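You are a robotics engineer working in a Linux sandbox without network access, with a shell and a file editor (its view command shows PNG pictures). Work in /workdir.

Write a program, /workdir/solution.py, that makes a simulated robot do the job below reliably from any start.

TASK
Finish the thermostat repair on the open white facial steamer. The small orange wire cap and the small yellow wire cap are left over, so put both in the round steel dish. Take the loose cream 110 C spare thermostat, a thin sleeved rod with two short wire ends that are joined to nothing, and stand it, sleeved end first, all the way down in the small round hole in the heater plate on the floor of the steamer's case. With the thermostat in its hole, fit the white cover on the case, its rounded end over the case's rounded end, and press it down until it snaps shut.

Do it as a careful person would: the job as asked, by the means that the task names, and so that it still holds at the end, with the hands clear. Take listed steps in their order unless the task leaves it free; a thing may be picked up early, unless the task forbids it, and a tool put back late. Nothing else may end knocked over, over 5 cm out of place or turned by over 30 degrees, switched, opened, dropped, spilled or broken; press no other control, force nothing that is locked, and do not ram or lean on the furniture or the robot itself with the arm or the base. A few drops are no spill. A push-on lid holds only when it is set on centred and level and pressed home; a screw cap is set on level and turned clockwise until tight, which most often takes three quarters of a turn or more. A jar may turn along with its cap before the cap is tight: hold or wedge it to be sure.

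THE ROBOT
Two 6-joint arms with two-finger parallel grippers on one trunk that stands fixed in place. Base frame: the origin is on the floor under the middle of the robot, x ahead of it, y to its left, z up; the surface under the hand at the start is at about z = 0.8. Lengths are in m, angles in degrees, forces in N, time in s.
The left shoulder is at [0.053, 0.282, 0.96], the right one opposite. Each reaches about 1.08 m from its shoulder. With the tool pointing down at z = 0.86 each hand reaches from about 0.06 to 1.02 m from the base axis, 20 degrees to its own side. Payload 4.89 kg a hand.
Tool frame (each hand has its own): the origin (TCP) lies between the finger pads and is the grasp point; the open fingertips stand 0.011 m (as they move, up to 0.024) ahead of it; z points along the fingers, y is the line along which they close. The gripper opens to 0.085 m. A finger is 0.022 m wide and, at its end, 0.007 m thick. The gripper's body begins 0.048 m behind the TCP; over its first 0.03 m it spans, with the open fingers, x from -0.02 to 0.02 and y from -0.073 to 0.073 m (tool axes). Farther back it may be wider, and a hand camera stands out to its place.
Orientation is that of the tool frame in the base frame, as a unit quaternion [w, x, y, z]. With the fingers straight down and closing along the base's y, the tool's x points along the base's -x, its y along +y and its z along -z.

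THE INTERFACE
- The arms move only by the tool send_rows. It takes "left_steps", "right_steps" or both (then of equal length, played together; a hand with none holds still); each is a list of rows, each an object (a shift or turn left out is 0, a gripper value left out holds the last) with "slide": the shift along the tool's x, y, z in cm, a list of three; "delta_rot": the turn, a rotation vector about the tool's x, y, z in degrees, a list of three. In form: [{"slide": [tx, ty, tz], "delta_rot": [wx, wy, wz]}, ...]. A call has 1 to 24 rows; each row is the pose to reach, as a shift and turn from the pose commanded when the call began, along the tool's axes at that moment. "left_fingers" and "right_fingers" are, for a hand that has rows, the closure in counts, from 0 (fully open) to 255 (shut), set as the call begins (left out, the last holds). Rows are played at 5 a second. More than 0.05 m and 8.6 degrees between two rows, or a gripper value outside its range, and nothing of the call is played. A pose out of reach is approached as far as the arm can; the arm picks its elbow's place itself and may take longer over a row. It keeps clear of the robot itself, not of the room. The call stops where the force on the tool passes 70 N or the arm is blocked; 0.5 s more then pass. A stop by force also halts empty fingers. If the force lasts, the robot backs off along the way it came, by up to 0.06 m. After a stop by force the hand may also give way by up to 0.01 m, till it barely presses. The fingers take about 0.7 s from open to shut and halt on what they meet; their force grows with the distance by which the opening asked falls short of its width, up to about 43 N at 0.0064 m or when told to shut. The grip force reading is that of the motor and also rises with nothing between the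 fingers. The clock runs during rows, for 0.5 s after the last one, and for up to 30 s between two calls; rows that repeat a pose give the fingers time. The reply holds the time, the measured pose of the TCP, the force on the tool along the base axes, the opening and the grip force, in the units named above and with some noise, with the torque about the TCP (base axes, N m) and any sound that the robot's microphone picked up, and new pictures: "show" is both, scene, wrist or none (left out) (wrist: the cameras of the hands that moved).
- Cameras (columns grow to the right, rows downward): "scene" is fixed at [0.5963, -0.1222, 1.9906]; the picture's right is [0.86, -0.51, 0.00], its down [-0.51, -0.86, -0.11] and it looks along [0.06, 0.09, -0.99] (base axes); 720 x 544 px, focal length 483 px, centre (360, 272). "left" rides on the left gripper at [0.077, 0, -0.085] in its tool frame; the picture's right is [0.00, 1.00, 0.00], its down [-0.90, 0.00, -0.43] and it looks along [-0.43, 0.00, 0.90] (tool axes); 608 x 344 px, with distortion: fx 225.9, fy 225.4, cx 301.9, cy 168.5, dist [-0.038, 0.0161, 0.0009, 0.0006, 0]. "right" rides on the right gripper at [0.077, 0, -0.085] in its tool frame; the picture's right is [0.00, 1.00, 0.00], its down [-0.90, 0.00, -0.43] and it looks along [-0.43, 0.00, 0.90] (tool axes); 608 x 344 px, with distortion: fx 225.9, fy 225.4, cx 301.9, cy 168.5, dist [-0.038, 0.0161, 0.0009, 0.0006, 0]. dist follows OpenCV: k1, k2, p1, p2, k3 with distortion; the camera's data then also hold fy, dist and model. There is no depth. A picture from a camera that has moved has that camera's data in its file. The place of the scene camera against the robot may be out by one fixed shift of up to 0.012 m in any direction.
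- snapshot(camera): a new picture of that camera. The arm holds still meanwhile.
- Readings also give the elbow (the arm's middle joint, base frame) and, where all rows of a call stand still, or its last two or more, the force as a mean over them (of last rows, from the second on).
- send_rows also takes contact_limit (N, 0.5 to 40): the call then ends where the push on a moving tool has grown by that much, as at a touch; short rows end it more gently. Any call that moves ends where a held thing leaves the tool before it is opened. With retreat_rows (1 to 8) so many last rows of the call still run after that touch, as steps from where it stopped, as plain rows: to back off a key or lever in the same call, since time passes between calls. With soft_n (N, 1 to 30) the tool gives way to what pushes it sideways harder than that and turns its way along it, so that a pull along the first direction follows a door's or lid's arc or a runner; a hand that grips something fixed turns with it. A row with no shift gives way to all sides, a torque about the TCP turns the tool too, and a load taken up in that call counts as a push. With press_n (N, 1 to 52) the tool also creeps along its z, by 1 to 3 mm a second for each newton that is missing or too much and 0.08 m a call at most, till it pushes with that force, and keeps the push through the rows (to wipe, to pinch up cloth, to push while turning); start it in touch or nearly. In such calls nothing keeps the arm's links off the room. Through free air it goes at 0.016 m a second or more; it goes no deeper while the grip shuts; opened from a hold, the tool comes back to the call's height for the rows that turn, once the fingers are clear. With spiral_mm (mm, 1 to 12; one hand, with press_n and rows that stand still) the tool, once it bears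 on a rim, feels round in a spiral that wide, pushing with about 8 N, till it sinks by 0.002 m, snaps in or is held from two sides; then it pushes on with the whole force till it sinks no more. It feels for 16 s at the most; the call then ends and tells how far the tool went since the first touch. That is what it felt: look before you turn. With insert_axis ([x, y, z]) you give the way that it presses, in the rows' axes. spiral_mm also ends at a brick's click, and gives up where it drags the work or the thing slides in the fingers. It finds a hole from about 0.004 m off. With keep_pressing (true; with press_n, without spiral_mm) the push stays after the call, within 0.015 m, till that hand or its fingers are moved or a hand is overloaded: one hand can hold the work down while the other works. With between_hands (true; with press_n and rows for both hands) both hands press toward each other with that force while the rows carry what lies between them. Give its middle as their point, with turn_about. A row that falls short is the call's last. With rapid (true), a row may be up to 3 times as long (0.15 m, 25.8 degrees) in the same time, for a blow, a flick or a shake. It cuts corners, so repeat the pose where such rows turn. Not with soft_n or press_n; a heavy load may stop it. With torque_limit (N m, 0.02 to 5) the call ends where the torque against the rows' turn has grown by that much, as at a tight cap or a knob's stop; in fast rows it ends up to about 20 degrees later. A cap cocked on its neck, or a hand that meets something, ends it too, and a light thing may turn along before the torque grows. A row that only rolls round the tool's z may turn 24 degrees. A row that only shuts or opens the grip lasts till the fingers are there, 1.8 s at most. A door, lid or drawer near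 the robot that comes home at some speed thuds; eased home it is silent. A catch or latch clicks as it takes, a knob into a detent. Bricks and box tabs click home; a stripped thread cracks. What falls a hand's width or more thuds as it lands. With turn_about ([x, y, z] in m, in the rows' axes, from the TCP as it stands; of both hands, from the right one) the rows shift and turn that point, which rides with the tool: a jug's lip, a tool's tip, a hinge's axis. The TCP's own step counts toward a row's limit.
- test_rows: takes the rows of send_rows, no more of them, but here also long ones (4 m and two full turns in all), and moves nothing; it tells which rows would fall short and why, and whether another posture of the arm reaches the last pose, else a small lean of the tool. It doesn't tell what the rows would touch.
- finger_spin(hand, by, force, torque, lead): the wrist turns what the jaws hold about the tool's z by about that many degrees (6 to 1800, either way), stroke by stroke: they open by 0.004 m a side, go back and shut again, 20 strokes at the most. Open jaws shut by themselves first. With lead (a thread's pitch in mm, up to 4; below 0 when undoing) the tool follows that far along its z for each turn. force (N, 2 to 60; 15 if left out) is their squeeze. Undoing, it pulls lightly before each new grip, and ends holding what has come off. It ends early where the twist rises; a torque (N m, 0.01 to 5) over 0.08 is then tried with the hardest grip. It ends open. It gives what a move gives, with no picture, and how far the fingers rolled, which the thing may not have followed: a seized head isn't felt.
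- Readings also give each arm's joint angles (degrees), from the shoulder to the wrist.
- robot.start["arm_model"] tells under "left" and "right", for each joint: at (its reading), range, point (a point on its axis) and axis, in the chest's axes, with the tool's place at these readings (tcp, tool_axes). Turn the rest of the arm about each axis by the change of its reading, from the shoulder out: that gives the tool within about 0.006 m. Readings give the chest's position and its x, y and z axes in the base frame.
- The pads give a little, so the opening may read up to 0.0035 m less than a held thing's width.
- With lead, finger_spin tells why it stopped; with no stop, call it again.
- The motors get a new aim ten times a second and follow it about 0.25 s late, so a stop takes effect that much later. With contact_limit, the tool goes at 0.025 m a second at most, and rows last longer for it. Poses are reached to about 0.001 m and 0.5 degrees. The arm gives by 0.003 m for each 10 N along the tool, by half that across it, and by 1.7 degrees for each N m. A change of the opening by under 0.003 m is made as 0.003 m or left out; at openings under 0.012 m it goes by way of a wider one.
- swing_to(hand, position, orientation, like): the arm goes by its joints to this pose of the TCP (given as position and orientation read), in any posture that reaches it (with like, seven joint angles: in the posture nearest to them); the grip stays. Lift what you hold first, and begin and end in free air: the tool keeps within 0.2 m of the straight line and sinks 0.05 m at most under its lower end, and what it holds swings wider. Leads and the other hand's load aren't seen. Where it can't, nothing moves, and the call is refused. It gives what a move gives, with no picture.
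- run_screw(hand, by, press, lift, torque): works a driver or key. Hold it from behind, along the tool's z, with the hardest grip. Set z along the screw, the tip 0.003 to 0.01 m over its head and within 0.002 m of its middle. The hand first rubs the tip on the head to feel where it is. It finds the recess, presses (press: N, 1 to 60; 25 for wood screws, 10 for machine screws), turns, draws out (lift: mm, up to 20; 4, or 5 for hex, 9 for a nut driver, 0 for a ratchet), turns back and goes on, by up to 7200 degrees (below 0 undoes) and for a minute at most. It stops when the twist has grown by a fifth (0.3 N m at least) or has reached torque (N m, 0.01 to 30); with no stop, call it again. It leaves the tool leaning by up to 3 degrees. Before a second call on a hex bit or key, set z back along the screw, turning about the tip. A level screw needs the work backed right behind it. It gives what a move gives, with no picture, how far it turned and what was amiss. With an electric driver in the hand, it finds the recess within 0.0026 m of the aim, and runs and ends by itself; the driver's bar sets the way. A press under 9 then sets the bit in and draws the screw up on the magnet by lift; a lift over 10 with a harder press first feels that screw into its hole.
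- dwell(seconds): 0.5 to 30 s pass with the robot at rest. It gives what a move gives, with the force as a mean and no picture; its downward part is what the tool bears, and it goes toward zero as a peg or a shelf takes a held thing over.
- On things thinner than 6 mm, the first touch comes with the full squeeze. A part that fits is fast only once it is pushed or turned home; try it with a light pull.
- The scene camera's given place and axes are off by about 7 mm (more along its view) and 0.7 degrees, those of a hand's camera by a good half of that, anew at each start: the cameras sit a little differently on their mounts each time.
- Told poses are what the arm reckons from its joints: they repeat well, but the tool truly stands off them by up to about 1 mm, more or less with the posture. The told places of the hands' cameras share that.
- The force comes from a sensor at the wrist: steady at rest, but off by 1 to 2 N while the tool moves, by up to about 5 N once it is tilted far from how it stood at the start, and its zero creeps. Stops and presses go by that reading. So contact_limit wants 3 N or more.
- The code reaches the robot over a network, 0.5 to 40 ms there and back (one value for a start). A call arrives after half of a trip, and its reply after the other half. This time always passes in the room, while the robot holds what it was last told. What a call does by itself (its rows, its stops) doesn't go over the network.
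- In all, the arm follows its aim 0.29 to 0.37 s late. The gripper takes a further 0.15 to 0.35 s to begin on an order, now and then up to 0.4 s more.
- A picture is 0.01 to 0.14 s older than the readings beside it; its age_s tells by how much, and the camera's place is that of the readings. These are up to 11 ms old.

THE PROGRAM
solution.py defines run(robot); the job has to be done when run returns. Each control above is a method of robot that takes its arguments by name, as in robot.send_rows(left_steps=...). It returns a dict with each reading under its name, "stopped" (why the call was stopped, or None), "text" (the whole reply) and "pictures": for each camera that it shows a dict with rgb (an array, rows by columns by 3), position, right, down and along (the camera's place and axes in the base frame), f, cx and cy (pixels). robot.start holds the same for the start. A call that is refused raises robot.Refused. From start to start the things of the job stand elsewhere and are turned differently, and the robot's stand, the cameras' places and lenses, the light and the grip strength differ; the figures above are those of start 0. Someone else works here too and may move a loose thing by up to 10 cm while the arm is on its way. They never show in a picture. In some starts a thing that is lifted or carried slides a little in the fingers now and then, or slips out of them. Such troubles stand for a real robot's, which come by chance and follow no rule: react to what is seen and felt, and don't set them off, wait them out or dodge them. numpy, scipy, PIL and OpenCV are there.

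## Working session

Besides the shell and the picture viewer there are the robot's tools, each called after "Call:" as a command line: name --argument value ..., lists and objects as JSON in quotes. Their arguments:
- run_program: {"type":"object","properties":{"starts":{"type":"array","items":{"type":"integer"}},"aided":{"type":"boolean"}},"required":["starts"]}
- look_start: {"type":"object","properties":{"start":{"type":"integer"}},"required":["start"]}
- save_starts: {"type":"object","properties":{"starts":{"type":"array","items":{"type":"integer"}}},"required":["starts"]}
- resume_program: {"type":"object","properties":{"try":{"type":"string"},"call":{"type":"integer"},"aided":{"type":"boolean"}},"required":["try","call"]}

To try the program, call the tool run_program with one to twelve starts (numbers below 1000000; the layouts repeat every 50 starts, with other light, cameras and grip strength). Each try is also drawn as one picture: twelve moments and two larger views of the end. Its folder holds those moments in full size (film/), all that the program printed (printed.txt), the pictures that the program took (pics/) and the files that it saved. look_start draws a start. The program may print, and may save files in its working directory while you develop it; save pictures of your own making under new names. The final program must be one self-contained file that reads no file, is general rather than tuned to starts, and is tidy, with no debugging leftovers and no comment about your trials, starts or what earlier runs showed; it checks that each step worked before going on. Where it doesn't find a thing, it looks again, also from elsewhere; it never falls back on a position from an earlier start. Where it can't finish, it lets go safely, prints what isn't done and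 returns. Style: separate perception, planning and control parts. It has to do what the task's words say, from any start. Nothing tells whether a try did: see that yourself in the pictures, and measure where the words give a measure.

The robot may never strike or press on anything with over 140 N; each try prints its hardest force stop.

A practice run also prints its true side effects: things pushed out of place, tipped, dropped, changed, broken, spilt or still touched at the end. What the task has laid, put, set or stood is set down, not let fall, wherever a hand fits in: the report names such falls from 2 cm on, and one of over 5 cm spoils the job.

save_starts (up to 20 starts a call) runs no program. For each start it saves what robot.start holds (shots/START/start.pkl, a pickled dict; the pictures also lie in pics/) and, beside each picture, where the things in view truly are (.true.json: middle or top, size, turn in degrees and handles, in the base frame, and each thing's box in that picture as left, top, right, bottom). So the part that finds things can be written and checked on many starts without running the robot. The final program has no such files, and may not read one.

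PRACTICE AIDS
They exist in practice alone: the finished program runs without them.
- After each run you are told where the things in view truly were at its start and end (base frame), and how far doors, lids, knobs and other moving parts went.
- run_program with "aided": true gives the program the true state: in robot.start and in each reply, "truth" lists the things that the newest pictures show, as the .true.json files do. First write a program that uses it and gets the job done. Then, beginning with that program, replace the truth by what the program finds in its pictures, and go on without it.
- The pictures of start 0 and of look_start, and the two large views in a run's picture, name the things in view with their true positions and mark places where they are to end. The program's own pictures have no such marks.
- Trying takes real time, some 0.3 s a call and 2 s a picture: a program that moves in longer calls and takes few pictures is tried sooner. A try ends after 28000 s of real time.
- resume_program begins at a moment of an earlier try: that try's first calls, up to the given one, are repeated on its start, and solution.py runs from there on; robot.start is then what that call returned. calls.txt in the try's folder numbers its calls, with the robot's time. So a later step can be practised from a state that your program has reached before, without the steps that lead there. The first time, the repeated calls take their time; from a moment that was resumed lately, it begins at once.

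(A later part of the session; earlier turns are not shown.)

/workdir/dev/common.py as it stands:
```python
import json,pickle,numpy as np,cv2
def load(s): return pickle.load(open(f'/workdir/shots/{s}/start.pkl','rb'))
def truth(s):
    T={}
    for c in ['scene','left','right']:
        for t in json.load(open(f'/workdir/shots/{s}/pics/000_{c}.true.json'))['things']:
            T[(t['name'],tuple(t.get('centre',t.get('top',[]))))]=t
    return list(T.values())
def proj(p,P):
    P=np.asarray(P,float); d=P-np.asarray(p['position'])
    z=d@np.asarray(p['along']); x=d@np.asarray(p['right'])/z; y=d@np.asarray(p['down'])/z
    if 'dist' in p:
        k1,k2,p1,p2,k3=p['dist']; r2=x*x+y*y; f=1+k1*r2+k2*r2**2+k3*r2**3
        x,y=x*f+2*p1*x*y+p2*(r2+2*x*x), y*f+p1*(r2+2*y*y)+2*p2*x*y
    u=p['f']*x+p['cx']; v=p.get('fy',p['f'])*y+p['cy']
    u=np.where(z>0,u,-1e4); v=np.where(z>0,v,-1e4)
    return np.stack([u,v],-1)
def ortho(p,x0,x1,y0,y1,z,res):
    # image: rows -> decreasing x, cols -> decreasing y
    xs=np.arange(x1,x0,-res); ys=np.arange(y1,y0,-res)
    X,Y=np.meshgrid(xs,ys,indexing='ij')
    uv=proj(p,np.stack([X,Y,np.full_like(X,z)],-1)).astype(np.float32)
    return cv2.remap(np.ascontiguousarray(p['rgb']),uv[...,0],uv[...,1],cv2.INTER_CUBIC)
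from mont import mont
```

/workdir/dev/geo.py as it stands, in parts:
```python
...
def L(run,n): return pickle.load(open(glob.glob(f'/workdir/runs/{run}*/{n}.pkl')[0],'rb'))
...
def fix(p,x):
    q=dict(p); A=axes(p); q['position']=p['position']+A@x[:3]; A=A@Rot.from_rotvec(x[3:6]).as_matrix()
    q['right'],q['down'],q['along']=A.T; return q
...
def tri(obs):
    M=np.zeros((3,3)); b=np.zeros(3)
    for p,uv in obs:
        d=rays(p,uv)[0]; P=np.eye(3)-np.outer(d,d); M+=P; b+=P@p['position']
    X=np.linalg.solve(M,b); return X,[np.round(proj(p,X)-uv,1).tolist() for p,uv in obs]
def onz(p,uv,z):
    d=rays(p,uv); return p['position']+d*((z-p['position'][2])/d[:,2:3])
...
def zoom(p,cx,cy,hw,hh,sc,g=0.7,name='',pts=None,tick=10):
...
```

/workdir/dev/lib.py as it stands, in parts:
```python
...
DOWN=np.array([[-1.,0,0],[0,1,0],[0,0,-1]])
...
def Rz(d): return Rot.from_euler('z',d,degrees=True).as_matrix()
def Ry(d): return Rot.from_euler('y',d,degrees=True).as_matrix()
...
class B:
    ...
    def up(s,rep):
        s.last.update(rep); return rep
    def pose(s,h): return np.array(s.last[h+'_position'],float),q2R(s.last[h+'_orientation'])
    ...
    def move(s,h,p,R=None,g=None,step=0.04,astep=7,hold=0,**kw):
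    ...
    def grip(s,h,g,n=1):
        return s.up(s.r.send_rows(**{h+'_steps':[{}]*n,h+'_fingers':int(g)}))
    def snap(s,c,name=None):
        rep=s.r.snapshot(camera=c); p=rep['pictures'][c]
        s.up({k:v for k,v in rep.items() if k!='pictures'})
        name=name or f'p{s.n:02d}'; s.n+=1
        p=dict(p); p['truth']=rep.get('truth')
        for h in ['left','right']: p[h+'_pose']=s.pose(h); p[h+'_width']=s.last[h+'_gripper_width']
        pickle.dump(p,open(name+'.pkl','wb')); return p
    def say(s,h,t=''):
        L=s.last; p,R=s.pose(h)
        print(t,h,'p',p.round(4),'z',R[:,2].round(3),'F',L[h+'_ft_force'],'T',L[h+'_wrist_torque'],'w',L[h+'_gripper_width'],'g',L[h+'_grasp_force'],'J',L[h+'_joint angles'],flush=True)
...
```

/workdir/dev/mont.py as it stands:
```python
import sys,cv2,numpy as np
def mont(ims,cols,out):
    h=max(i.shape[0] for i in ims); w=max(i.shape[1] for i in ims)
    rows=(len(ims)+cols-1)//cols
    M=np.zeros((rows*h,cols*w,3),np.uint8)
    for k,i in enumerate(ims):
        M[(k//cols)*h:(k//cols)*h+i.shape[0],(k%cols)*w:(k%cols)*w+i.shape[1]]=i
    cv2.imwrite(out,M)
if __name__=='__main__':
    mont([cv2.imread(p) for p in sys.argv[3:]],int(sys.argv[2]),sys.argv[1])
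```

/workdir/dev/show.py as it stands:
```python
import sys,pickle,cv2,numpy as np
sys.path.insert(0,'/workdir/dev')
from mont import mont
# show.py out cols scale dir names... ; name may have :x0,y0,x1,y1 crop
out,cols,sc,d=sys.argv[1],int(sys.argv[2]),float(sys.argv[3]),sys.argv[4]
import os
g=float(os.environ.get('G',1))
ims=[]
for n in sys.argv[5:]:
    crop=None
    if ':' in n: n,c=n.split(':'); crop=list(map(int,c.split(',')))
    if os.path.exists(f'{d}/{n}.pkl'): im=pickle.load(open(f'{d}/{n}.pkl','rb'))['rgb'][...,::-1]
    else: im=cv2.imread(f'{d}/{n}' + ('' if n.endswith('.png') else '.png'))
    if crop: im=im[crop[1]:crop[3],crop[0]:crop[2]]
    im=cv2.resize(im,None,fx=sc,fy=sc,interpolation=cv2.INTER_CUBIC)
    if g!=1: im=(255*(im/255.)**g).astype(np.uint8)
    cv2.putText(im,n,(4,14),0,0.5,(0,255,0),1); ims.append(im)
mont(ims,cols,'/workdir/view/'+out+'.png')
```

View /workdir/view/a.png

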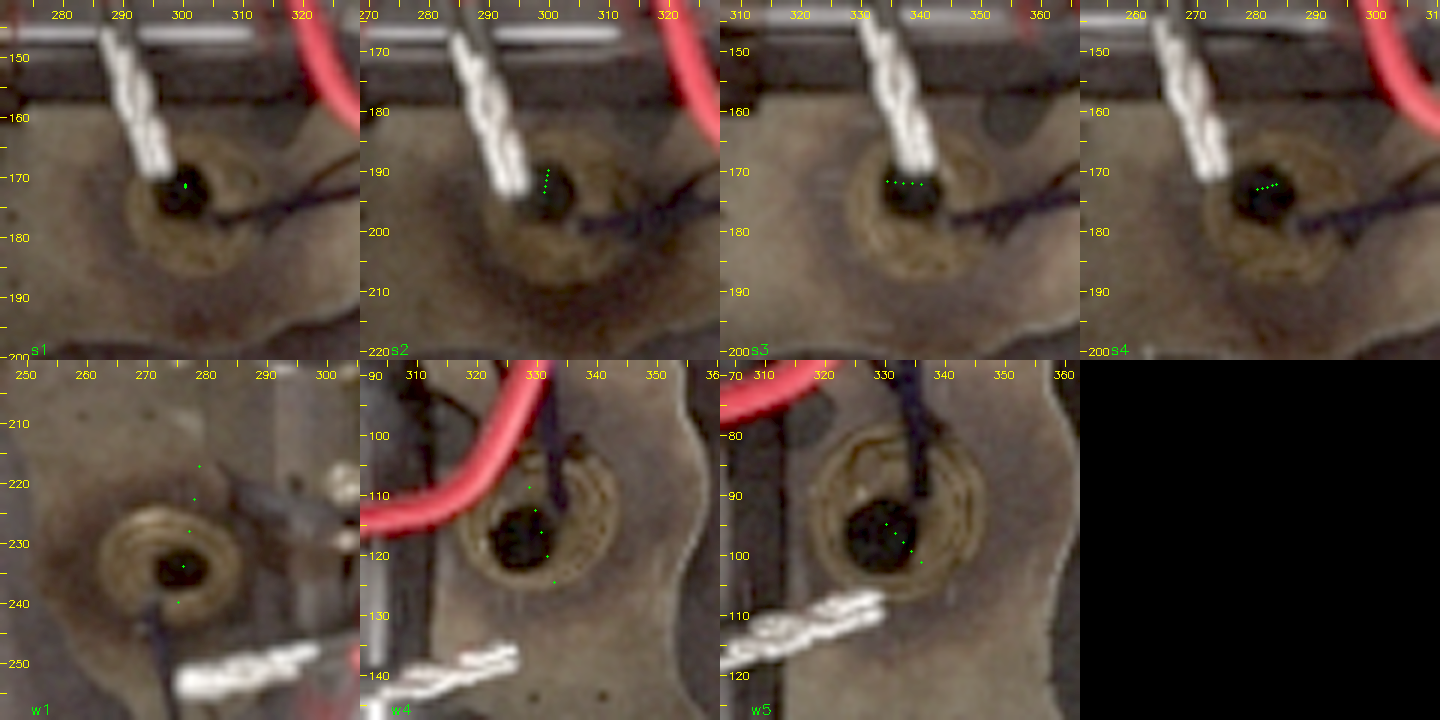

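```bash
cd /workdir/dev; python3 - <<'E'
from geo import *
xl,xr=pickle.load(open('cal0.pkl','rb'))
r=lambda a,n:fix(L(a,n),xr); l=lambda a,n:fix(L(a,n),xl)
print('hole',tri([(r('004','s1'),(300,172.5)),(r('004','s2'),(299.3,193.5)),(r('004','s3'),(338.5,173.5)),(r('004','s4'),(280.7,173.7)),(r('005','w1'),(275.7,234.3))]))
print('hole l',tri([(l('005','w4'),(327.3,117.3)),(l('005','w5'),(329.3,96.7))]))
print('splice end',tri([(r('004','s1'),(296,170)),(r('004','s2'),(294,194)),(r('004','s3'),(339.5,170)),(r('004','s4'),(272.5,171.5)),(r('005','w1'),(275,253.5))]))
def grid(o,x0,x1,y0,y1,res,st=0.02):
    o=(255*(o[...,::-1]/255.)**0.8).astype(np.uint8).copy()
    for x in np.arange(np.ceil(x0/st)*st,x1,st):
        Y=int(round((x1-x)/res)); o[Y:Y+1,::4]=(0,255,255); cv2.putText(o,f'{x:.2f}',(0,Y),0,0.35,(0,255,0))
    for y in np.arange(np.ceil(y0/st)*st,y1,st):
        X=int(round((y1-y)/res)); o[::4,X:X+1]=(0,255,255); cv2.putText(o,f'{y:.2f}',(X-12,10),0,0.35,(0,255,0))
    return o
b=(0.535,0.755,-0.135,0.125)
ims=[grid(ortho(p,*b,0.945,0.0004),*b,0.0004) for p in [r('004','s0'),r('004','s1'),r('005','w1'),l('005','w4')]]
mont(ims,2,'../view/a.png')
ims=[zoom(r('005','c2'),365,140,40,30,7,0.8,'c2'),zoom(r('005','c2'),117,195,40,30,7,0.8,'c2'),zoom(r('005','c4'),283,150,40,30,7,0.8,'c4'),
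zoom(r('005','c1'),392,108,40,30,7,0.8,'c1'),zoom(r('005','c1'),217,162,40,30,7,0.8,'c1'),zoom(r('005','c3'),286,153,40,30,7,0.8,'c3')]
mont(ims,3,'../view/b.png')
E
```

```text
hole (array([0.67386403, 0.00977777, 0.85096043]), [[0.2, -0.0], [-0.1, 0.0], [-0.0, -0.5], [-0.0, 0.1], [-0.4, -0.1]])
hole l (array([0.66860338, 0.01210511, 0.8477062 ]), [[-0.1, -0.0], [0.1, 0.0]])
splice end (array([0.67070942, 0.00566202, 0.88401486]), [[-0.2, -0.1], [-0.0, -0.1], [0.2, 0.0], [0.1, -0.3], [-0.4, -0.1]])
```

View /workdir/view/a.png

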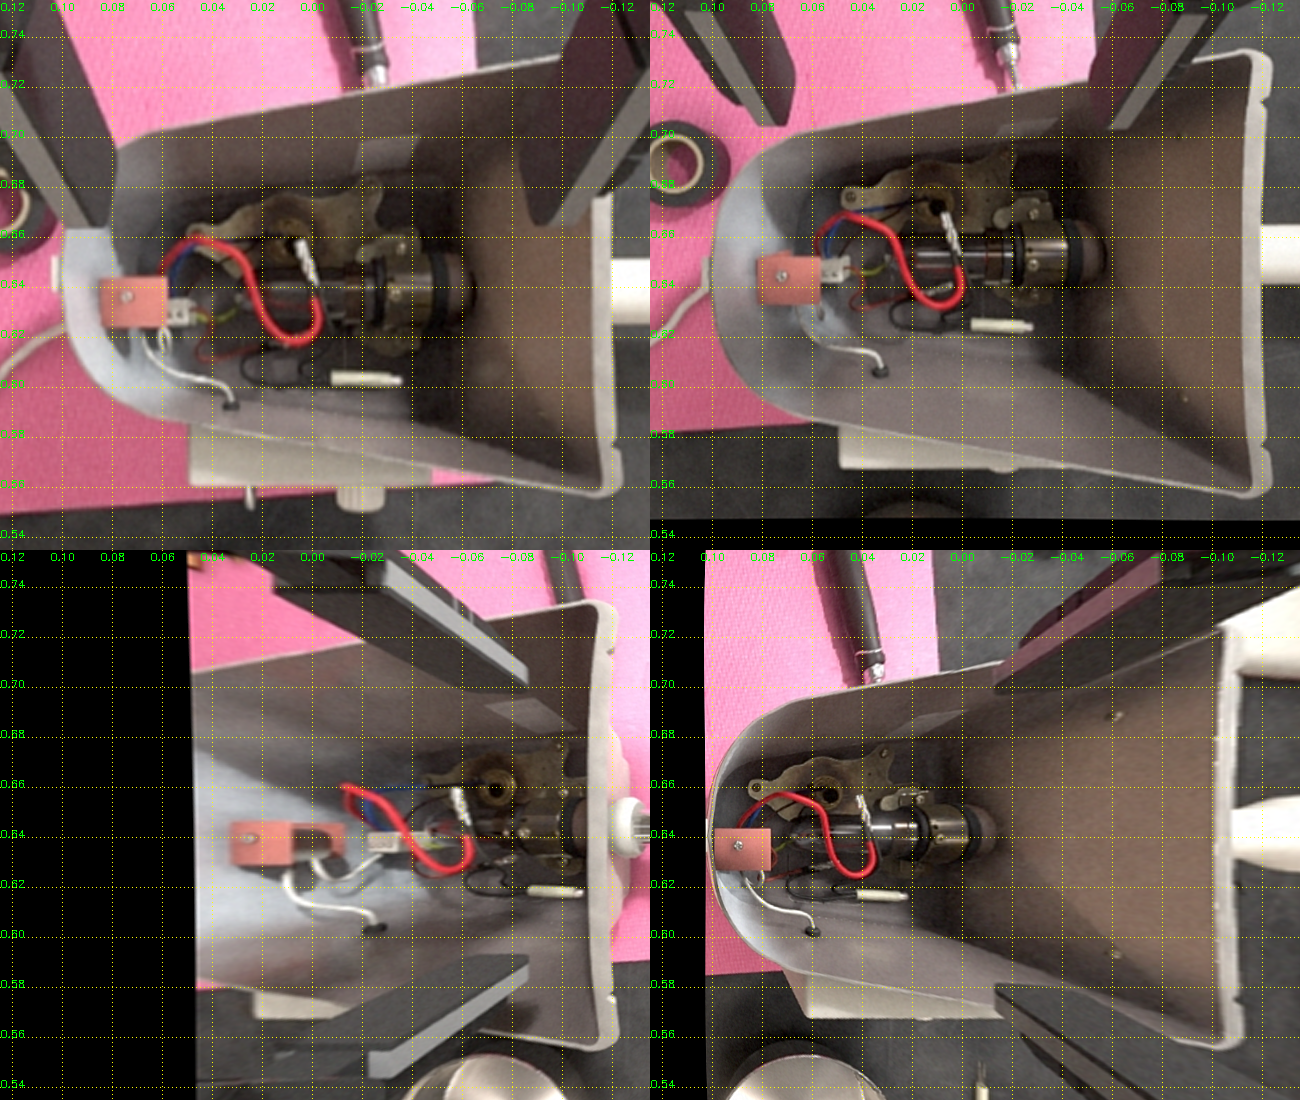

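View /workdir/view/b.png

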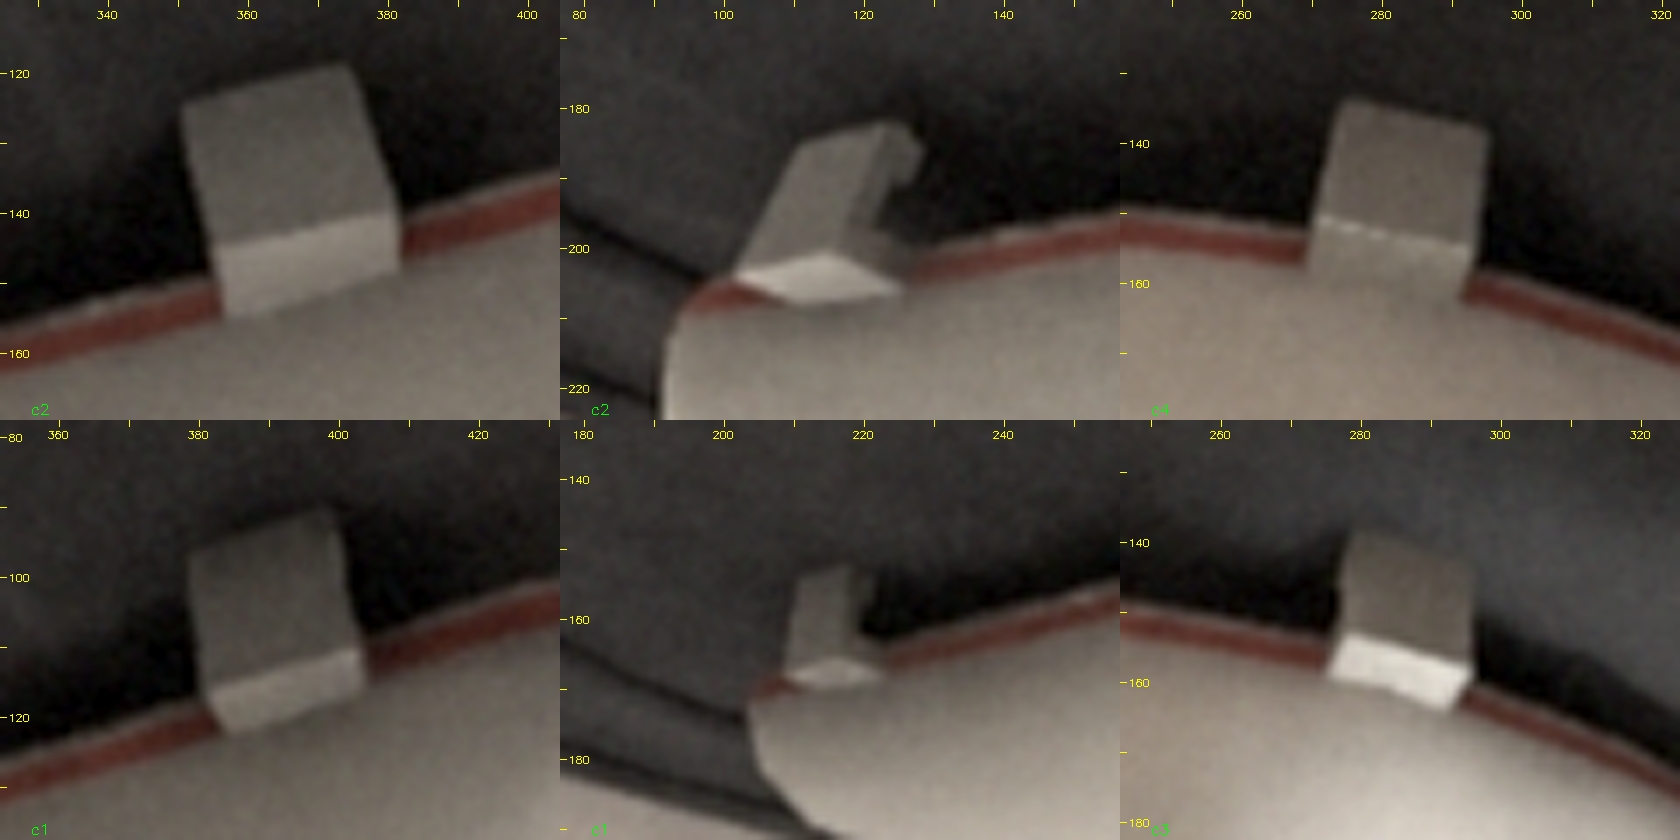

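```bash
cd /workdir/dev; python3 - <<'E'
from geo import *
np.set_printoptions(precision=4,suppress=True)
xl,xr=pickle.load(open('cal0.pkl','rb'))
r=lambda a,n:fix(L(a,n),xr)
c1,c2,c3,c4=[r('005',n) for n in 'c1 c2 c3 c4'.split()]
for n,a,b in [('A foot l',(378.5,96),(350.5,124)),('A foot r',(398.5,90),(374,118.5)),('A top out l',(380.5,116.5),(355,145)),('A top out r',(403,110),(381,139.5)),('A top in l',(384,123),(356.5,155.5)),('A top in r',(404.5,115.5),(382,148)),
 ('B foot l',(210.5,154),(110.5,185.5)),('B foot r',(218,152),(123,182)),('B top out l',(208.5,168),(101.5,204)),('B top out r',(216.5,165.5),(115,200.5)),('B top in r',(223,168),(125.5,206))]:
    print(n,*tri([(c1,a),(c2,b)]), onz(c2,b,0.8)[0] if 'foot' in n else '')
for n,a,b in [('N foot l',(278,138),(274.5,133.5)),('N foot r',(296.5,143),(295.5,138)),('N top l',(277,153),(271,150.5)),('N top r',(296,157.5),(294,155.5)),('N in l',(275.5,159),(269.5,157.5)),('N in r',(293.5,164),(292,162.5))]:
    print(n,*tri([(c3,a),(c4,b)]),onz(c4,b,0.8)[0] if 'foot' in n else '')
def grid(o,x0,x1,y0,y1,res,st=0.02):
    o=(255*(o[...,::-1]/255.)**0.8).astype(np.uint8).copy()
    for x in np.arange(np.ceil(x0/st)*st,x1,st):
        Y=int(round((x1-x)/res)); o[Y:Y+1,::4]=(0,255,255); cv2.putText(o,f'{x:.2f}',(0,Y),0,0.35,(0,255,0))
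    for y in np.arange(np.ceil(y0/st)*st,y1,st):
        X=int(round((y1-y)/res)); o[::4,X:X+1]=(0,255,255); cv2.putText(o,f'{y:.2f}',(X-12,10),0,0.35,(0,255,0))
    return o
b=(0.745,0.965,-0.565,-0.295)
ims=[grid(ortho(p,*b,0.812,0.0004),*b,0.0004) for p in [r('004','c0'),r('004','c2')]]
mont(ims,2,'../view/a.png')
E
```

```text
A foot l [ 0.8067 -0.5264  0.7823] [[-1.2, -0.5], [1.4, 0.8]] [ 0.8096 -0.5448  0.8   ]
A foot r [ 0.7948 -0.5299  0.784 ] [[-1.4, -0.7], [1.5, 0.9]] [ 0.7998 -0.5463  0.8   ]
A top out l [ 0.8068 -0.528   0.7985] [[-0.7, -0.4], [0.8, 0.6]] 
A top out r [ 0.7941 -0.5289  0.7978] [[-1.0, -0.7], [1.1, 0.9]] 
A top in l [ 0.8058 -0.5187  0.7981] [[-0.8, -0.5], [0.9, 0.7]] 
A top in r [ 0.7934 -0.5235  0.7987] [[-0.6, -0.5], [0.7, 0.6]] 
B foot l [ 0.9582 -0.518   0.7958] [[-1.7, 3.9], [4.5, -5.0]] [ 0.9585 -0.5188  0.8   ]
B foot r [ 0.9488 -0.5185  0.7952] [[-1.8, 3.3], [4.4, -4.2]] [ 0.9471 -0.521   0.8   ]
B top out l [ 0.9572 -0.5184  0.8094] [[-1.3, 3.6], [3.9, -5.0]] 
B top out r [ 0.947  -0.5193  0.8087] [[-1.5, 3.4], [4.0, -4.7]] 
B top in r [ 0.9459 -0.5124  0.8091] [[-1.4, 3.4], [3.8, -4.7]] 
N foot l [ 0.8423 -0.3283  0.7824] [[-0.5, 1.7], [0.3, -2.0]] [ 0.8399 -0.3142  0.8   ]
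N foot r [ 0.8528 -0.3217  0.7883] [[-0.6, 2.4], [0.3, -3.0]] [ 0.8502 -0.3136  0.8   ]
N top l [ 0.8405 -0.3226  0.8019] [[-0.4, 1.8], [0.2, -2.2]] 
N top r [ 0.8511 -0.3182  0.805 ] [[-0.3, 2.8], [-0.0, -3.5]] 
N in l [ 0.8403 -0.3234  0.8061] [[-0.3, 1.7], [0.1, -2.1]] 
N in r [ 0.851  -0.3209  0.8076] [[-0.3, 2.3], [-0.0, -2.9]] 
```

View /workdir/view/a.png

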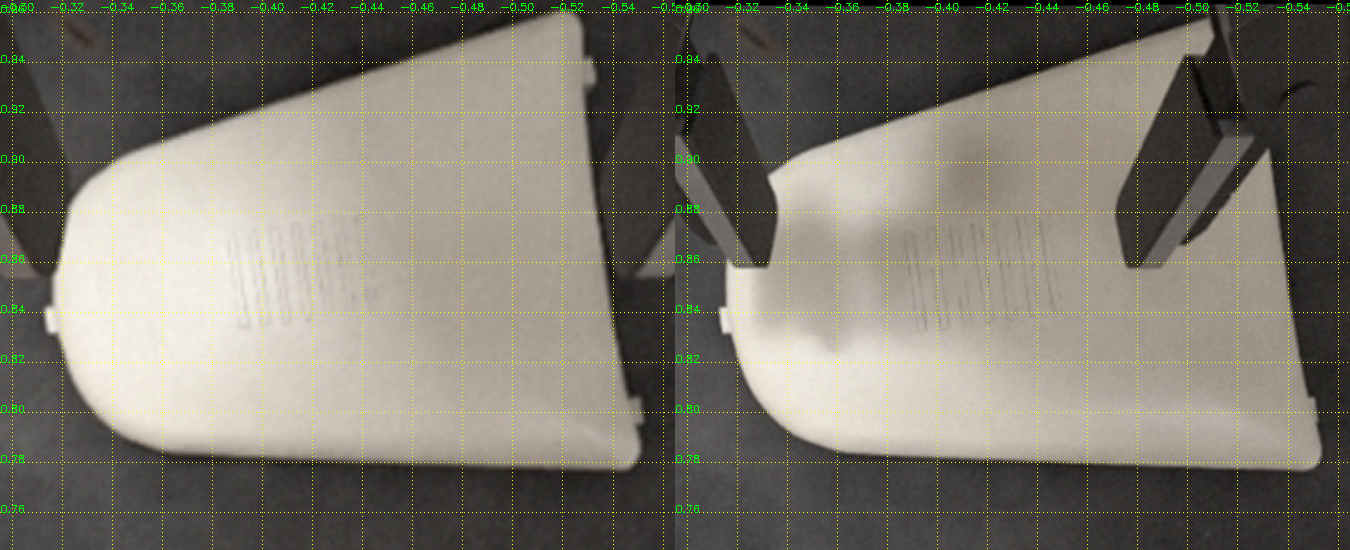

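```bash
cd /workdir; cat >> dev/lib.py <<'E'
def T(yaw,tilt=0): return Rz(yaw)@Ry(-tilt)@DOWN
def tr(rep,*names):
    for t in rep.get('truth') or []:
        if any(n in t['name'] for n in names): print('   ',t['name'],t.get('centre'),t.get('yaw'),t.get('tilt'),t.get('foot_top_z'))
E
cat > dev/e3.py <<'E'
def run(robot):
    b=B(robot)
    h='right'
    b.move('left',[0.5,0.45,1.1],T(0))
    b.move(h,[0.673,0.01,1.05],T(0),g=235)
    b.move(h,[0.673,0.01,0.93],T(0),hold=1); b.say(h); tr(b.snap(h,'a0'),'splice')
    for z in [0.915,0.905,0.895,0.885,0.878,0.87]:
        rep=b.move(h,[0.673,0.01,z],T(0),contact_limit=5,hold=2); b.say(h); tr(b.snap(h,f'a{int(z*1000)}'),'splice','wired')
        if rep['stopped']: break
    b.move(h,[0.673,0.01,1.0],T(0),step=0.02); tr(b.snap(h,'a1'),'splice','wired')
    b.move(h,[0.673,0.01,1.02],T(0))
    b.move(h,[0.76,-0.28,1.02],T(-82),g=180)
    p=np.array([0.835,-0.3066,0.87])
    b.move(h,p+[0,0,0.05],T(-82)); b.move(h,p,T(-82),hold=1); b.snap(h,'b0'); b.say(h)
    b.move(h,[p[0],p[1],0.81],T(-82),contact_limit=4); b.say(h)
    q=b.pose(h)[0]; b.move(h,[p[0],p[1],q[2]+0.003],T(-82),hold=1); b.say(h); b.snap(h,'b1')
    b.grip(h,255); b.say(h); b.snap(h,'b2')
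    b.move(h,b.pose(h)[0]+[0,0,0.03],step=0.005,hold=3); b.say(h); tr(b.snap(h,'b3'),'cover')
    b.up(robot.dwell(seconds=10)); b.say(h);  tr(b.snap(h,'b4'),'cover')
E
cat dev/lib.py dev/e3.py > solution.py
cd dev; python3 - <<'E'
from geo import *
from common import *
ims=[]
for s in [0,1,9,12,18,33]:
    p=load(s)['pictures']['scene']; st=[t for t in truth(s) if t['name']=='facial steamer'][0]['centre']
    dx,dy=st[0]-0.645,st[1]+0.008
    u,v=proj(p,[0.92+dx,-0.38+dy,1.2]); ims.append(zoom(p,u,v,100,100,2,0.8,str(s),None,10))
mont(ims,3,'../view/b.png')
E
```

```text
(no output)
```

Call:
run_program --starts '[0]' --aided true

```text
start 0: the program ran to its end; ended at 41 s after 30 calls; force stops 0; side effects: steamer/cap is still touched; picture: runs/006_start0/film.png
truly, at the start (base frame, m): wire cap middle [0.894, 0.316, 0.81], turned 96.0 degrees; steel parts dish middle [0.394, 0.026, 0.821], turned -82.0 degrees; wire cap middle [0.902, 0.277, 0.81], turned 79.0 degrees; spare thermostat middle [0.401, -0.15, 0.804], turned 90.0 degrees; heater hole top [0.673, 0.01, 0.819], turned -90.0 degrees; facial steamer middle [0.645, -0.008, 0.875], turned -90.0 degrees; steam nozzle middle [0.645, -0.25, 0.87], turned to 0.0 degrees (shut 0.0, open 90.0); heat knob middle [0.545, -0.024, 0.889], turned to 35.0 degrees (shut -35.0, open 35.0); white lamp lead middle [0.619, 0.076, 0.881]; steamer power switch middle [0.542, 0.031, 0.884], turned to -25.0 degrees (shut -25.0, open 25.0); insulating tape middle [0.65, 0.335, 0.814], turned 50.0 degrees; wired thermostat middle [0.596, -0.032, 0.844], turned 177.0 degrees; blue wire middle [0.661, 0.064, 0.871]; brown wire middle [0.619, 0.055, 0.851]; red wire middle [0.646, 0.04,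 0.884]; thermostat lead middle [0.614, -0.004, 0.861]
truly, at the end (base frame, m): wire cap middle [0.894, 0.316, 0.81], turned 96.0 degrees; steel parts dish middle [0.394, 0.026, 0.821], turned -82.0 degrees; wire cap middle [0.902, 0.277, 0.81], turned 79.0 degrees; spare thermostat middle [0.401, -0.15, 0.804], turned 90.0 degrees; heater hole top [0.673, 0.01, 0.819], turned -90.0 degrees; facial steamer middle [0.645, -0.008, 0.875], turned -90.0 degrees; soldering station dial middle [0.915, -0.22, 0.839], turned to 0.0 degrees (shut 0.0, open 270.0); steamer cover middle [0.852, -0.428, 0.831], turned -82.0 degrees; soldering iron middle [0.975, -0.214, 0.898], turned 0.0 degrees; soldering station middle [0.975, -0.22, 0.853], turned -90.0 degrees; steam nozzle middle [0.645, -0.25, 0.87], turned to 0.0 degrees (shut 0.0, open 90.0); soldering iron lead middle [1.0, -0.484, 0.813]; insulation offcut middle [0.595, -0.395, 0.802], turned 110.0 degrees; bit screwdriver middle [0.829, -0.03, 0.817], turned 104.0 degrees; steamer cord middle [0.543, 0.491, 0.807]; blackened fuse middle [0.62, 0.47, 0.803], turned -11.0 degrees
truly, parts that move: steam nozzle turns from 0 (shut) to 90 (open) degrees: 0 at the start, 0 to 0 on the way, 0 at the end; heat knob turns from -35 (shut) to 35 (open) degrees: 35 at the start, 35 to 35 on the way, 35 at the end; steamer power switch turns from -25 (shut) to 25 (open) degrees: -25 at the start, -25 to -25 on the way, -25 at the end; arm set screw turns from 0 (shut) to 540 (open) degrees: 0 at the start, 0 to 0 on the way, 0 at the end; corner plate screw turns from 0 (shut) to 540 (open) degrees: 0 at the start, 0 to 0 on the way, 0 at the end; nose plate screw turns from 0 (shut) to 540 (open) degrees: 0 at the start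, 0 to 0 on the way, 0 at the end; front strap screw turns from 0 (shut) to 540 (open) degrees: 0 at the start, 0 to 0 on the way, 0 at the end; rear strap screw turns from 0 (shut) to 540 (open) degrees: 0 at the start, 0 to 0 on the way, 0 at the end
[0.655, 0.002, 0.881] 105.0 101 [0.876, 0.886]
    brown wire splice [0.619, 0.015, 0.843] 17.0 91 [0.84, 0.845]
 right p [0.6728 0.0102 0.895 ] z [ 0.006 -0.004 -1.   ] F [2.4, -0.6, 2.3] T [0.07, -0.07, -0.01] w 0.0059 g 0.1 J [24.9, 40.0, 0.0, 72.3, 112.5, 90.3, 24.9]
    red wire splice [0.658, 0.002, 0.877] 96.0 153 [0.861, 0.892]
    brown wire splice [0.619, 0.011, 0.866] 14.0 76 [0.859, 0.873]
 right p [0.6729 0.0108 0.8854] z [ 0.002  0.002 -1.   ] F [0.7, -0.6, 0.5] T [0.08, 0.01, 0.0] w 0.0059 g 0.0 J [24.8, 40.6, 0.0, 72.7, 113.4, 90.0, 24.8]
    red wire splice [0.666, -0.004, 0.865] 108.0 141 [0.851, 0.878]
    brown wire splice [0.624, 0.009, 0.853] 27.0 87 [0.849, 0.858]
STOP right stopped in row 3 (right hand): the force on the tool changed by as much as was asked; the commanded pose now lies on the row's line, as far along as the tool got
 right p [0.6735 0.0092 0.8778] z [ 0.002  0.002 -1.   ] F [0.7, -0.6, 0.4] T [0.08, -0.04, 0.0] w 0.0059 g 0.0 J [24.7, 41.0, 0.0, 73.2, 114.3, 90.0, 24.7]
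    red wire splice [0.664, -0.005, 0.86] 106.0 152 [0.845, 0.875]
    brown wire splice [0.625, 0.009, 0.856] 28.0 86 [0.851, 0.86]
    red wire splice [0.661, 0.002, 0.882] 111.0 91 [0.88, 0.884]
 right p [ 0.8352 -0.3068  0.8695] z [ 0.001  0.002 -1.   ] F [-0.2, -0.5, -0.2] T [0.09, -0.05, -0.02] w 0.0248 g 0.1 J [-1.6, 46.1, 0.0, 65.2, 111.5, 89.8, 80.6]
STOP right stopped in row 2 (right hand): the force on the tool changed by as much as was asked; the commanded pose now lies on the row's line, as far along as the tool got
 right p [ 0.8347 -0.3059  0.8239] z [-0.     0.003 -1.   ] F [-0.6, 0.0, 1.1] T [0.05, 0.0, -0.02] w 0.0248 g 0.4 J [-1.5, 48.8, 0.0, 67.5, 116.4, 89.9, 80.7]
 right p [ 0.835  -0.3074  0.8266] z [ 0.001  0.002 -1.   ] F [-0.2, -0.8, -0.1] T [0.13, -0.04, -0.01] w 0.0248 g 0.1 J [-1.6, 48.6, 0.0, 67.4, 116.2, 89.8, 80.6]
 right p [ 0.8351 -0.3073  0.8266] z [-0.002 -0.006 -1.   ] F [-0.2, -0.9, -0.1] T [0.1, 0.0, 0.02] w 0.0099 g 43.0 J [-1.5, 48.8, 0.0, 67.1, 115.7, 90.3, 80.7]
 right p [ 0.8356 -0.3072  0.8568] z [-0.004 -0.002 -1.   ] F [-0.5, -0.6, -1.7] T [0.19, -0.08, -0.04] w 0.0099 g 43.6 J [-1.5, 47.0, 0.0, 65.5, 112.4, 90.1, 80.7]
    steamer cover [0.852, -0.428, 0.831] -82.0 8 [0.8, 0.862]
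 right p [ 0.8356 -0.3071  0.8568] z [-0.001 -0.004 -1.   ] F [-0.2, -0.4, -1.5] T [0.14, -0.07, -0.04] w 0.0099 g 42.7 J [-1.5, 47.0, 0.0, 65.6, 112.5, 90.2, 80.7]
    steamer cover [0.852, -0.428, 0.831] -82.0 8 [0.8, 0.862]
```

View /workdir/view/b.png

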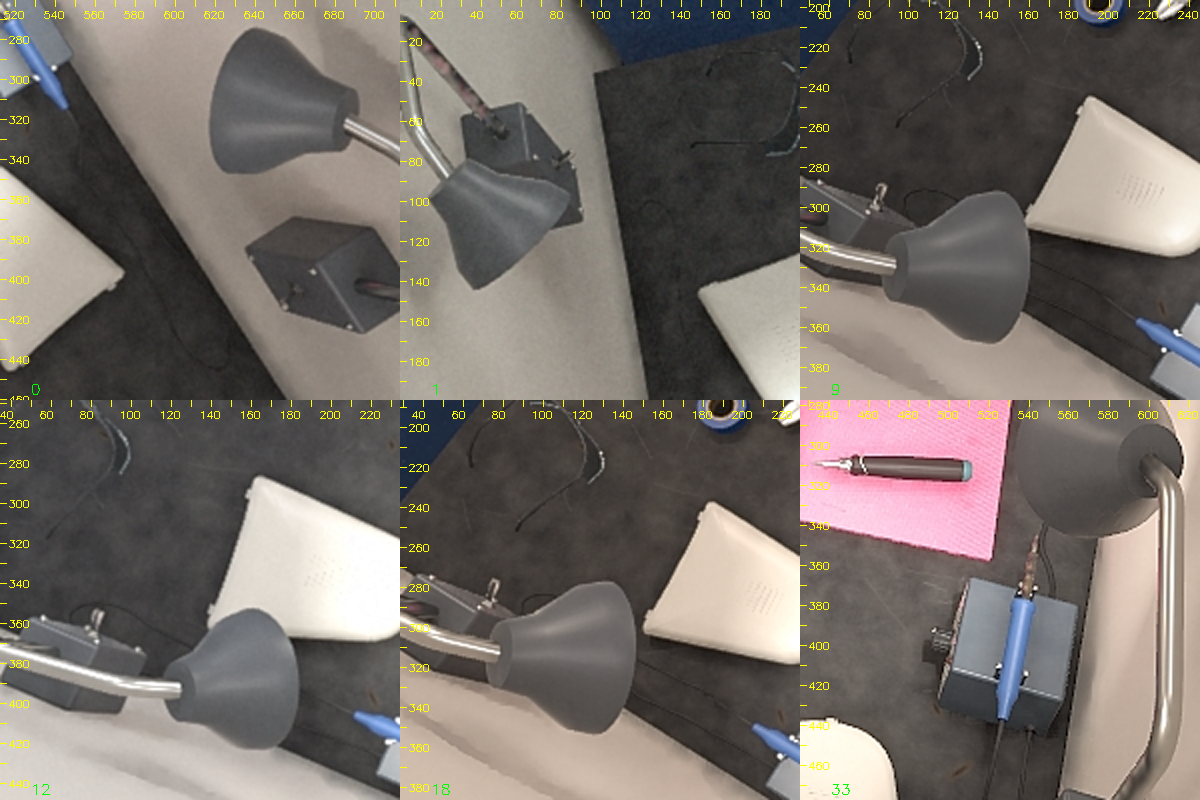

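```bash
cd /workdir; G=0.7 python3 dev/show.py a 3 3 runs/006_start0 b1:220,150,380,300 b2:220,150,380,300 b3:220,150,380,300 a0:220,130,380,280 a885:220,130,380,280 a1:220,50,380,200; head -12 runs/006_start0/printed.txt; cat runs/006_start0/calls.txt | tail -12
cd dev; python3 - <<'E'
from geo import *
from common import *
np.set_printoptions(precision=3,suppress=True)
def P(s):
    p=dict(load(s)['pictures']['scene']); st=[t for t in truth(s) if t['name']=='facial steamer'][0]['centre']
    p['position']=p['position']-[st[0]-0.645,st[1]+0.008,0]; return p
print('lamp neck',tri([(P(0),(686,320)),(P(1),(33,89)),(P(9),(96,329)),(P(12),(125,395)),(P(18),(80,314)),(P(33),(601,312))]))
print('lamp mouth',tri([(P(0),(636,308)),(P(1),(70,125)),(P(9),(146,330)),(P(12),(167,390)),(P(18),(131,316))]))
E
```

```text
 right p [0.6729 0.0099 0.9294] z [ 0.004 -0.004 -1.   ] F [0.4, -0.6, 0.1] T [0.1, 0.02, 0.0] w 0.0059 g 0.0 J [24.8, 38.3, 0.0, 69.8, 108.3, 90.3, 24.9]
    red wire splice [0.655, 0.002, 0.882] 106.0 90 [0.88, 0.884]
 right p [0.6732 0.0097 0.9154] z [-0.004  0.002 -1.   ] F [0.0, -0.4, 0.1] T [0.06, -0.01, -0.01] w 0.0059 g 0.1 J [24.7, 39.1, 0.0, 70.6, 109.5, 89.8, 24.3]
    red wire splice [0.655, 0.002, 0.882] 106.0 90 [0.88, 0.884]
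 right p [0.6733 0.0096 0.9055] z [-0.004  0.002 -1.   ] F [0.5, -0.4, 0.8] T [0.06, 0.0, -0.02] w 0.0059 g 0.1 J [24.7, 39.6, 0.0, 71.3, 110.7, 89.9, 24.8]
    red wire splice [0.655, 0.002, 0.881] 105.0 101 [0.876, 0.886]
    brown wire splice [0.619, 0.015, 0.843] 17.0 91 [0.84, 0.845]
 right p [0.6728 0.0102 0.895 ] z [ 0.006 -0.004 -1.   ] F [2.4, -0.6, 2.3] T [0.07, -0.07, -0.01] w 0.0059 g 0.1 J [24.9, 40.0, 0.0, 72.3, 112.5, 90.3, 24.9]
    red wire splice [0.658, 0.002, 0.877] 96.0 153 [0.861, 0.892]
    brown wire splice [0.619, 0.011, 0.866] 14.0 76 [0.859, 0.873]
 right p [0.6729 0.0108 0.8854] z [ 0.002  0.002 -1.   ] F [0.7, -0.6, 0.5] T [0.08, 0.01, 0.0] w 0.0059 g 0.0 J [24.8, 40.6, 0.0, 72.7, 113.4, 90.0, 24.8]
    red wire splice [0.666, -0.004, 0.865] 108.0 141 [0.851, 0.878]
19 21.6 s send_rows
20 22.8 s send_rows
21 22.8 s snapshot
22 25.6 s send_rows
23 26.6 s send_rows
24 26.7 s snapshot
25 27.9 s send_rows
26 27.9 s snapshot
27 30.5 s send_rows
28 30.6 s snapshot
29 41.1 s dwell
30 41.1 s snapshot
lamp neck (array([ 0.979, -0.339,  1.325]), [[-5.8, -0.9], [-5.9, -3.2], [8.5, 3.0], [-10.5, -7.0], [2.7, 5.1], [0.4, -1.7]])
lamp mouth (array([ 0.952, -0.298,  1.282]), [[-6.3, -3.0], [-6.5, -5.7], [8.9, 2.7], [-10.7, -7.1], [3.4, 5.8]])
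```

View /workdir/view/a.png

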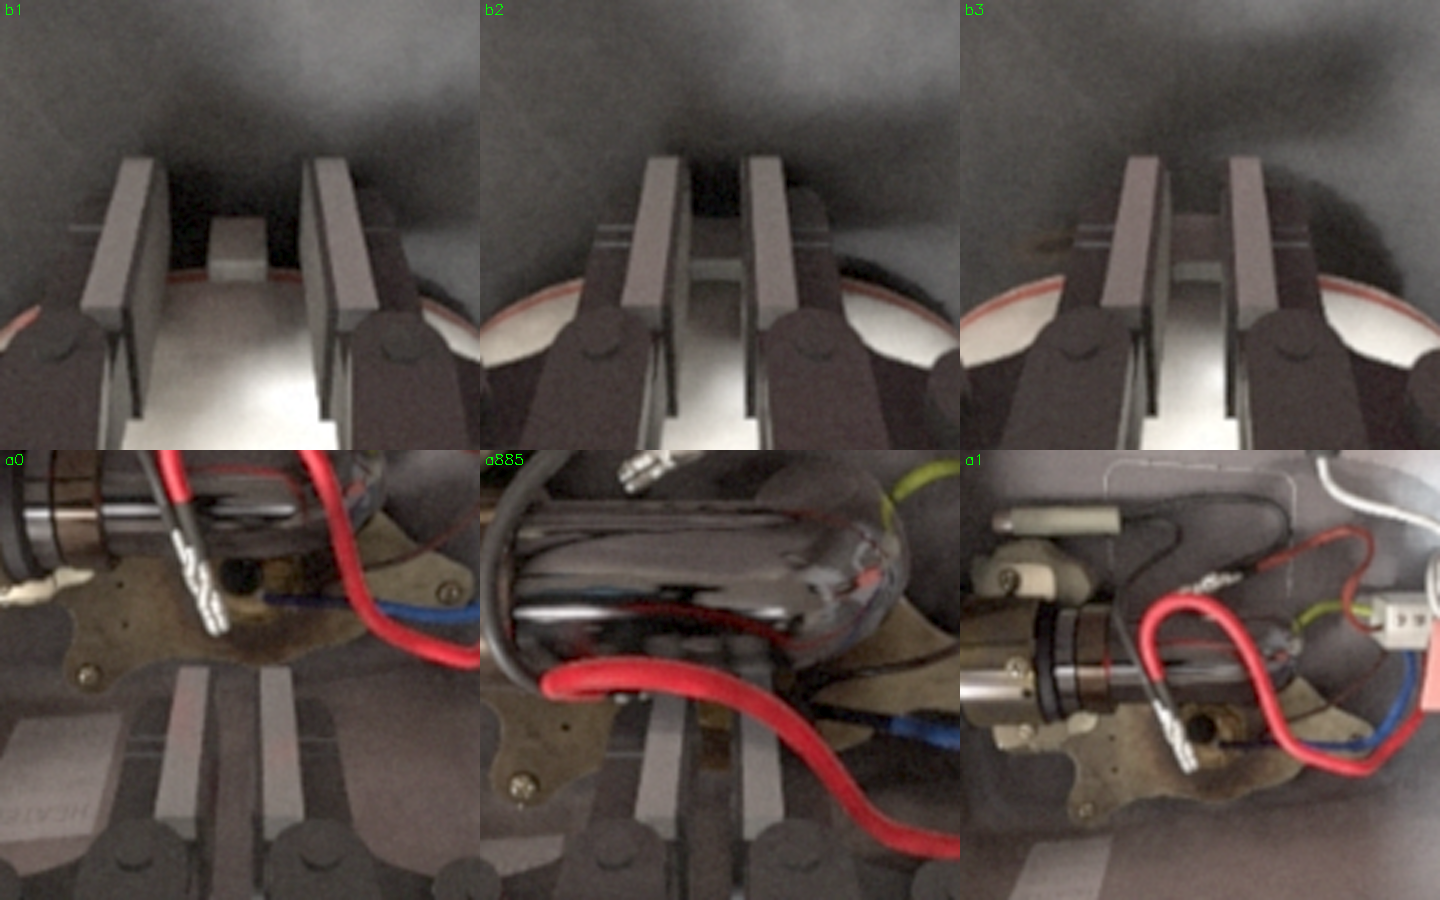

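```bash
cd /workdir; cat > dev/e4.py <<'E'
def run(robot):
    b=B(robot)
    h='right'
    def dw(t,s=2): b.up(robot.dwell(seconds=s)); b.say(h,t)
    p=np.array([0.835,-0.3066,0.8255]); d=np.array([0.139,-0.990,0])
    b.move(h,p-d*0.003+[0,0,0.02],T(-82),g=210,hold=1)
    b.move(h,p-d*0.003,T(-82),hold=1); dw('free')
    b.move(h,p+d*0.005,T(-82),step=0.002,hold=1); dw('pushed'); tr(b.snap(h,'b1'),'cover')
    b.grip(h,255); dw('shut'); tr(b.snap(h,'b2'),'cover')
    for k in range(5):
        b.move(h,p+d*0.005+[0,0,[0.004,0.01,0.03,0.06,0.09][k]],T(-82),step=0.005,hold=3); dw('up'); tr(b.snap(h,f'b{k+3}'),'cover')
E
cat dev/lib.py dev/e4.py > solution.py
```

```text
(no output)
```

Call:
resume_program --try "006_start0" --call 21 --aided true

```text
start 0: the program ran to its end; ended at 58 s after 24 calls; force stops 0; side effects: steamer/cap is still touched; picture: runs/007_start0/film.png
truly, at the start (base frame, m): wire cap middle [0.894, 0.316, 0.81], turned 96.0 degrees; steel parts dish middle [0.394, 0.026, 0.821], turned -82.0 degrees; wire cap middle [0.902, 0.277, 0.81], turned 79.0 degrees; spare thermostat middle [0.401, -0.15, 0.804], turned 90.0 degrees; heater hole top [0.673, 0.01, 0.819], turned -90.0 degrees; facial steamer middle [0.645, -0.008, 0.875], turned -90.0 degrees; steam nozzle middle [0.645, -0.25, 0.87], turned to 0.0 degrees (shut 0.0, open 90.0); heat knob middle [0.545, -0.024, 0.889], turned to 35.0 degrees (shut -35.0, open 35.0); white lamp lead middle [0.619, 0.076, 0.881]; steamer power switch middle [0.542, 0.031, 0.884], turned to -25.0 degrees (shut -25.0, open 25.0); insulating tape middle [0.65, 0.335, 0.814], turned 50.0 degrees; wired thermostat middle [0.596, -0.032, 0.844], turned 177.0 degrees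; blue wire middle [0.661, 0.064, 0.871]; brown wire middle [0.619, 0.055, 0.851]; red wire middle [0.646, 0.04, 0.884]; thermostat lead middle [0.614, -0.004, 0.861]
truly, at the end (base frame, m): wire cap middle [0.894, 0.316, 0.81], turned 96.0 degrees; steel parts dish middle [0.394, 0.026, 0.821], turned -82.0 degrees; wire cap middle [0.902, 0.277, 0.81], turned 79.0 degrees; spare thermostat middle [0.401, -0.15, 0.804], turned 90.0 degrees; heater hole top [0.673, 0.01, 0.819], turned -90.0 degrees; facial steamer middle [0.645, -0.008, 0.875], turned -90.0 degrees; steamer cover middle [0.852, -0.431, 0.905], turned -82.0 degrees; soldering station dial middle [0.915, -0.22, 0.839], turned to 0.0 degrees (shut 0.0, open 270.0); soldering iron middle [0.975, -0.214, 0.898], turned 0.0 degrees; soldering station middle [0.975, -0.22, 0.853], turned -90.0 degrees; steam nozzle middle [0.645, -0.25, 0.87], turned to 0.0 degrees (shut 0.0, open 90.0); soldering iron lead middle [1.0, -0.484, 0.813]; insulation offcut middle [0.595, -0.395, 0.802], turned 110.0 degrees; steamer cord middle [0.543, 0.491, 0.807]; bit screwdriver middle [0.829, -0.03, 0.817], turned 104.0 degrees; work lamp switch middle [0.975, -0.51, 1.121], turned to 25.0 degrees (shut -25.0, open 25.0)
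truly, parts that move: steam nozzle turns from 0 (shut) to 90 (open) degrees: 0 at the start, 0 to 0 on the way, 0 at the end; heat knob turns from -35 (shut) to 35 (open) degrees: 35 at the start, 35 to 35 on the way, 35 at the end; steamer power switch turns from -25 (shut) to 25 (open) degrees: -25 at the start, -25 to -25 on the way, -25 at the end; soldering station dial turns from 0 (shut) to 270 (open) degrees: 0 at the start, 0 to 0 on the way, 0 at the end; work lamp switch turns from -25 (shut) to 25 (open) degrees: 25 at the start, 25 to 25 on the way, 25 at the end
free right p [ 0.8344 -0.3037  0.8257] z [-0.002 -0.006 -1.   ] F [-0.4, -0.5, 0.2] T [0.07, -0.05, -0.01] w 0.0149 g 0.0 J [-1.2, 48.8, 0.0, 67.2, 115.9, 90.3, 80.5]
pushed right p [ 0.8355 -0.3117  0.8253] z [ 0.001  0.004 -1.   ] F [0.0, -0.3, -0.1] T [0.04, -0.01, 0.0] w 0.0149 g 0.0 J [-2.0, 48.7, 0.0, 67.5, 116.3, 89.8, 80.2]
    steamer cover [0.852, -0.43, 0.816] -82.0 0 [0.8, 0.832]
shut right p [ 0.8355 -0.3117  0.8253] z [ 0.001  0.004 -1.   ] F [-0.4, -0.1, 0.0] T [-0.01, 0.0, 0.0] w 0.0099 g 42.4 J [-2.0, 48.7, 0.0, 67.5, 116.3, 89.8, 80.2]
    steamer cover [0.852, -0.431, 0.816] -82.0 0 [0.8, 0.832]
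up right p [ 0.8355 -0.3116  0.8294] z [-0.005  0.004 -1.   ] F [0.0, 0.1, -1.5] T [0.12, 0.0, 0.0] w 0.0099 g 42.4 J [-2.0, 48.6, 0.0, 67.0, 115.3, 89.8, 79.7]
    steamer cover [0.853, -0.43, 0.82] -81.0 0 [0.803, 0.837]
up right p [ 0.8364 -0.312   0.8356] z [ 0.006 -0.005 -1.   ] F [0.1, -0.8, -1.7] T [0.26, 0.02, -0.01] w 0.0099 g 42.4 J [-1.9, 48.1, 0.0, 67.1, 115.5, 90.2, 80.4]
    steamer cover [0.853, -0.431, 0.827] -82.0 0 [0.81, 0.844]
up right p [ 0.8356 -0.3112  0.8554] z [-0.003  0.005 -1.   ] F [0.3, -0.7, -1.5] T [0.25, 0.06, -0.03] w 0.0099 g 42.9 J [-2.0, 46.9, 0.0, 65.9, 112.8, 89.7, 80.3]
    steamer cover [0.852, -0.43, 0.845] -82.0 0 [0.829, 0.862]
up right p [ 0.8356 -0.3108  0.8856] z [ 0.    -0.003 -1.   ] F [0.0, -0.5, -1.2] T [0.22, 0.01, -0.02] w 0.0099 g 42.4 J [-1.8, 45.3, 0.0, 64.3, 109.7, 90.2, 79.9]
    steamer cover [0.853, -0.43, 0.876] -82.0 0 [0.86, 0.892]
up right p [ 0.8358 -0.312   0.9155] z [ 0.001  0.002 -1.   ] F [0.1, -0.7, -1.3] T [0.25, 0.01, -0.01] w 0.0099 g 42.8 J [-2.0, 43.9, 0.0, 62.2, 106.2, 89.9, 80.3]
    steamer cover [0.852, -0.431, 0.905] -82.0 0 [0.889, 0.922]
```

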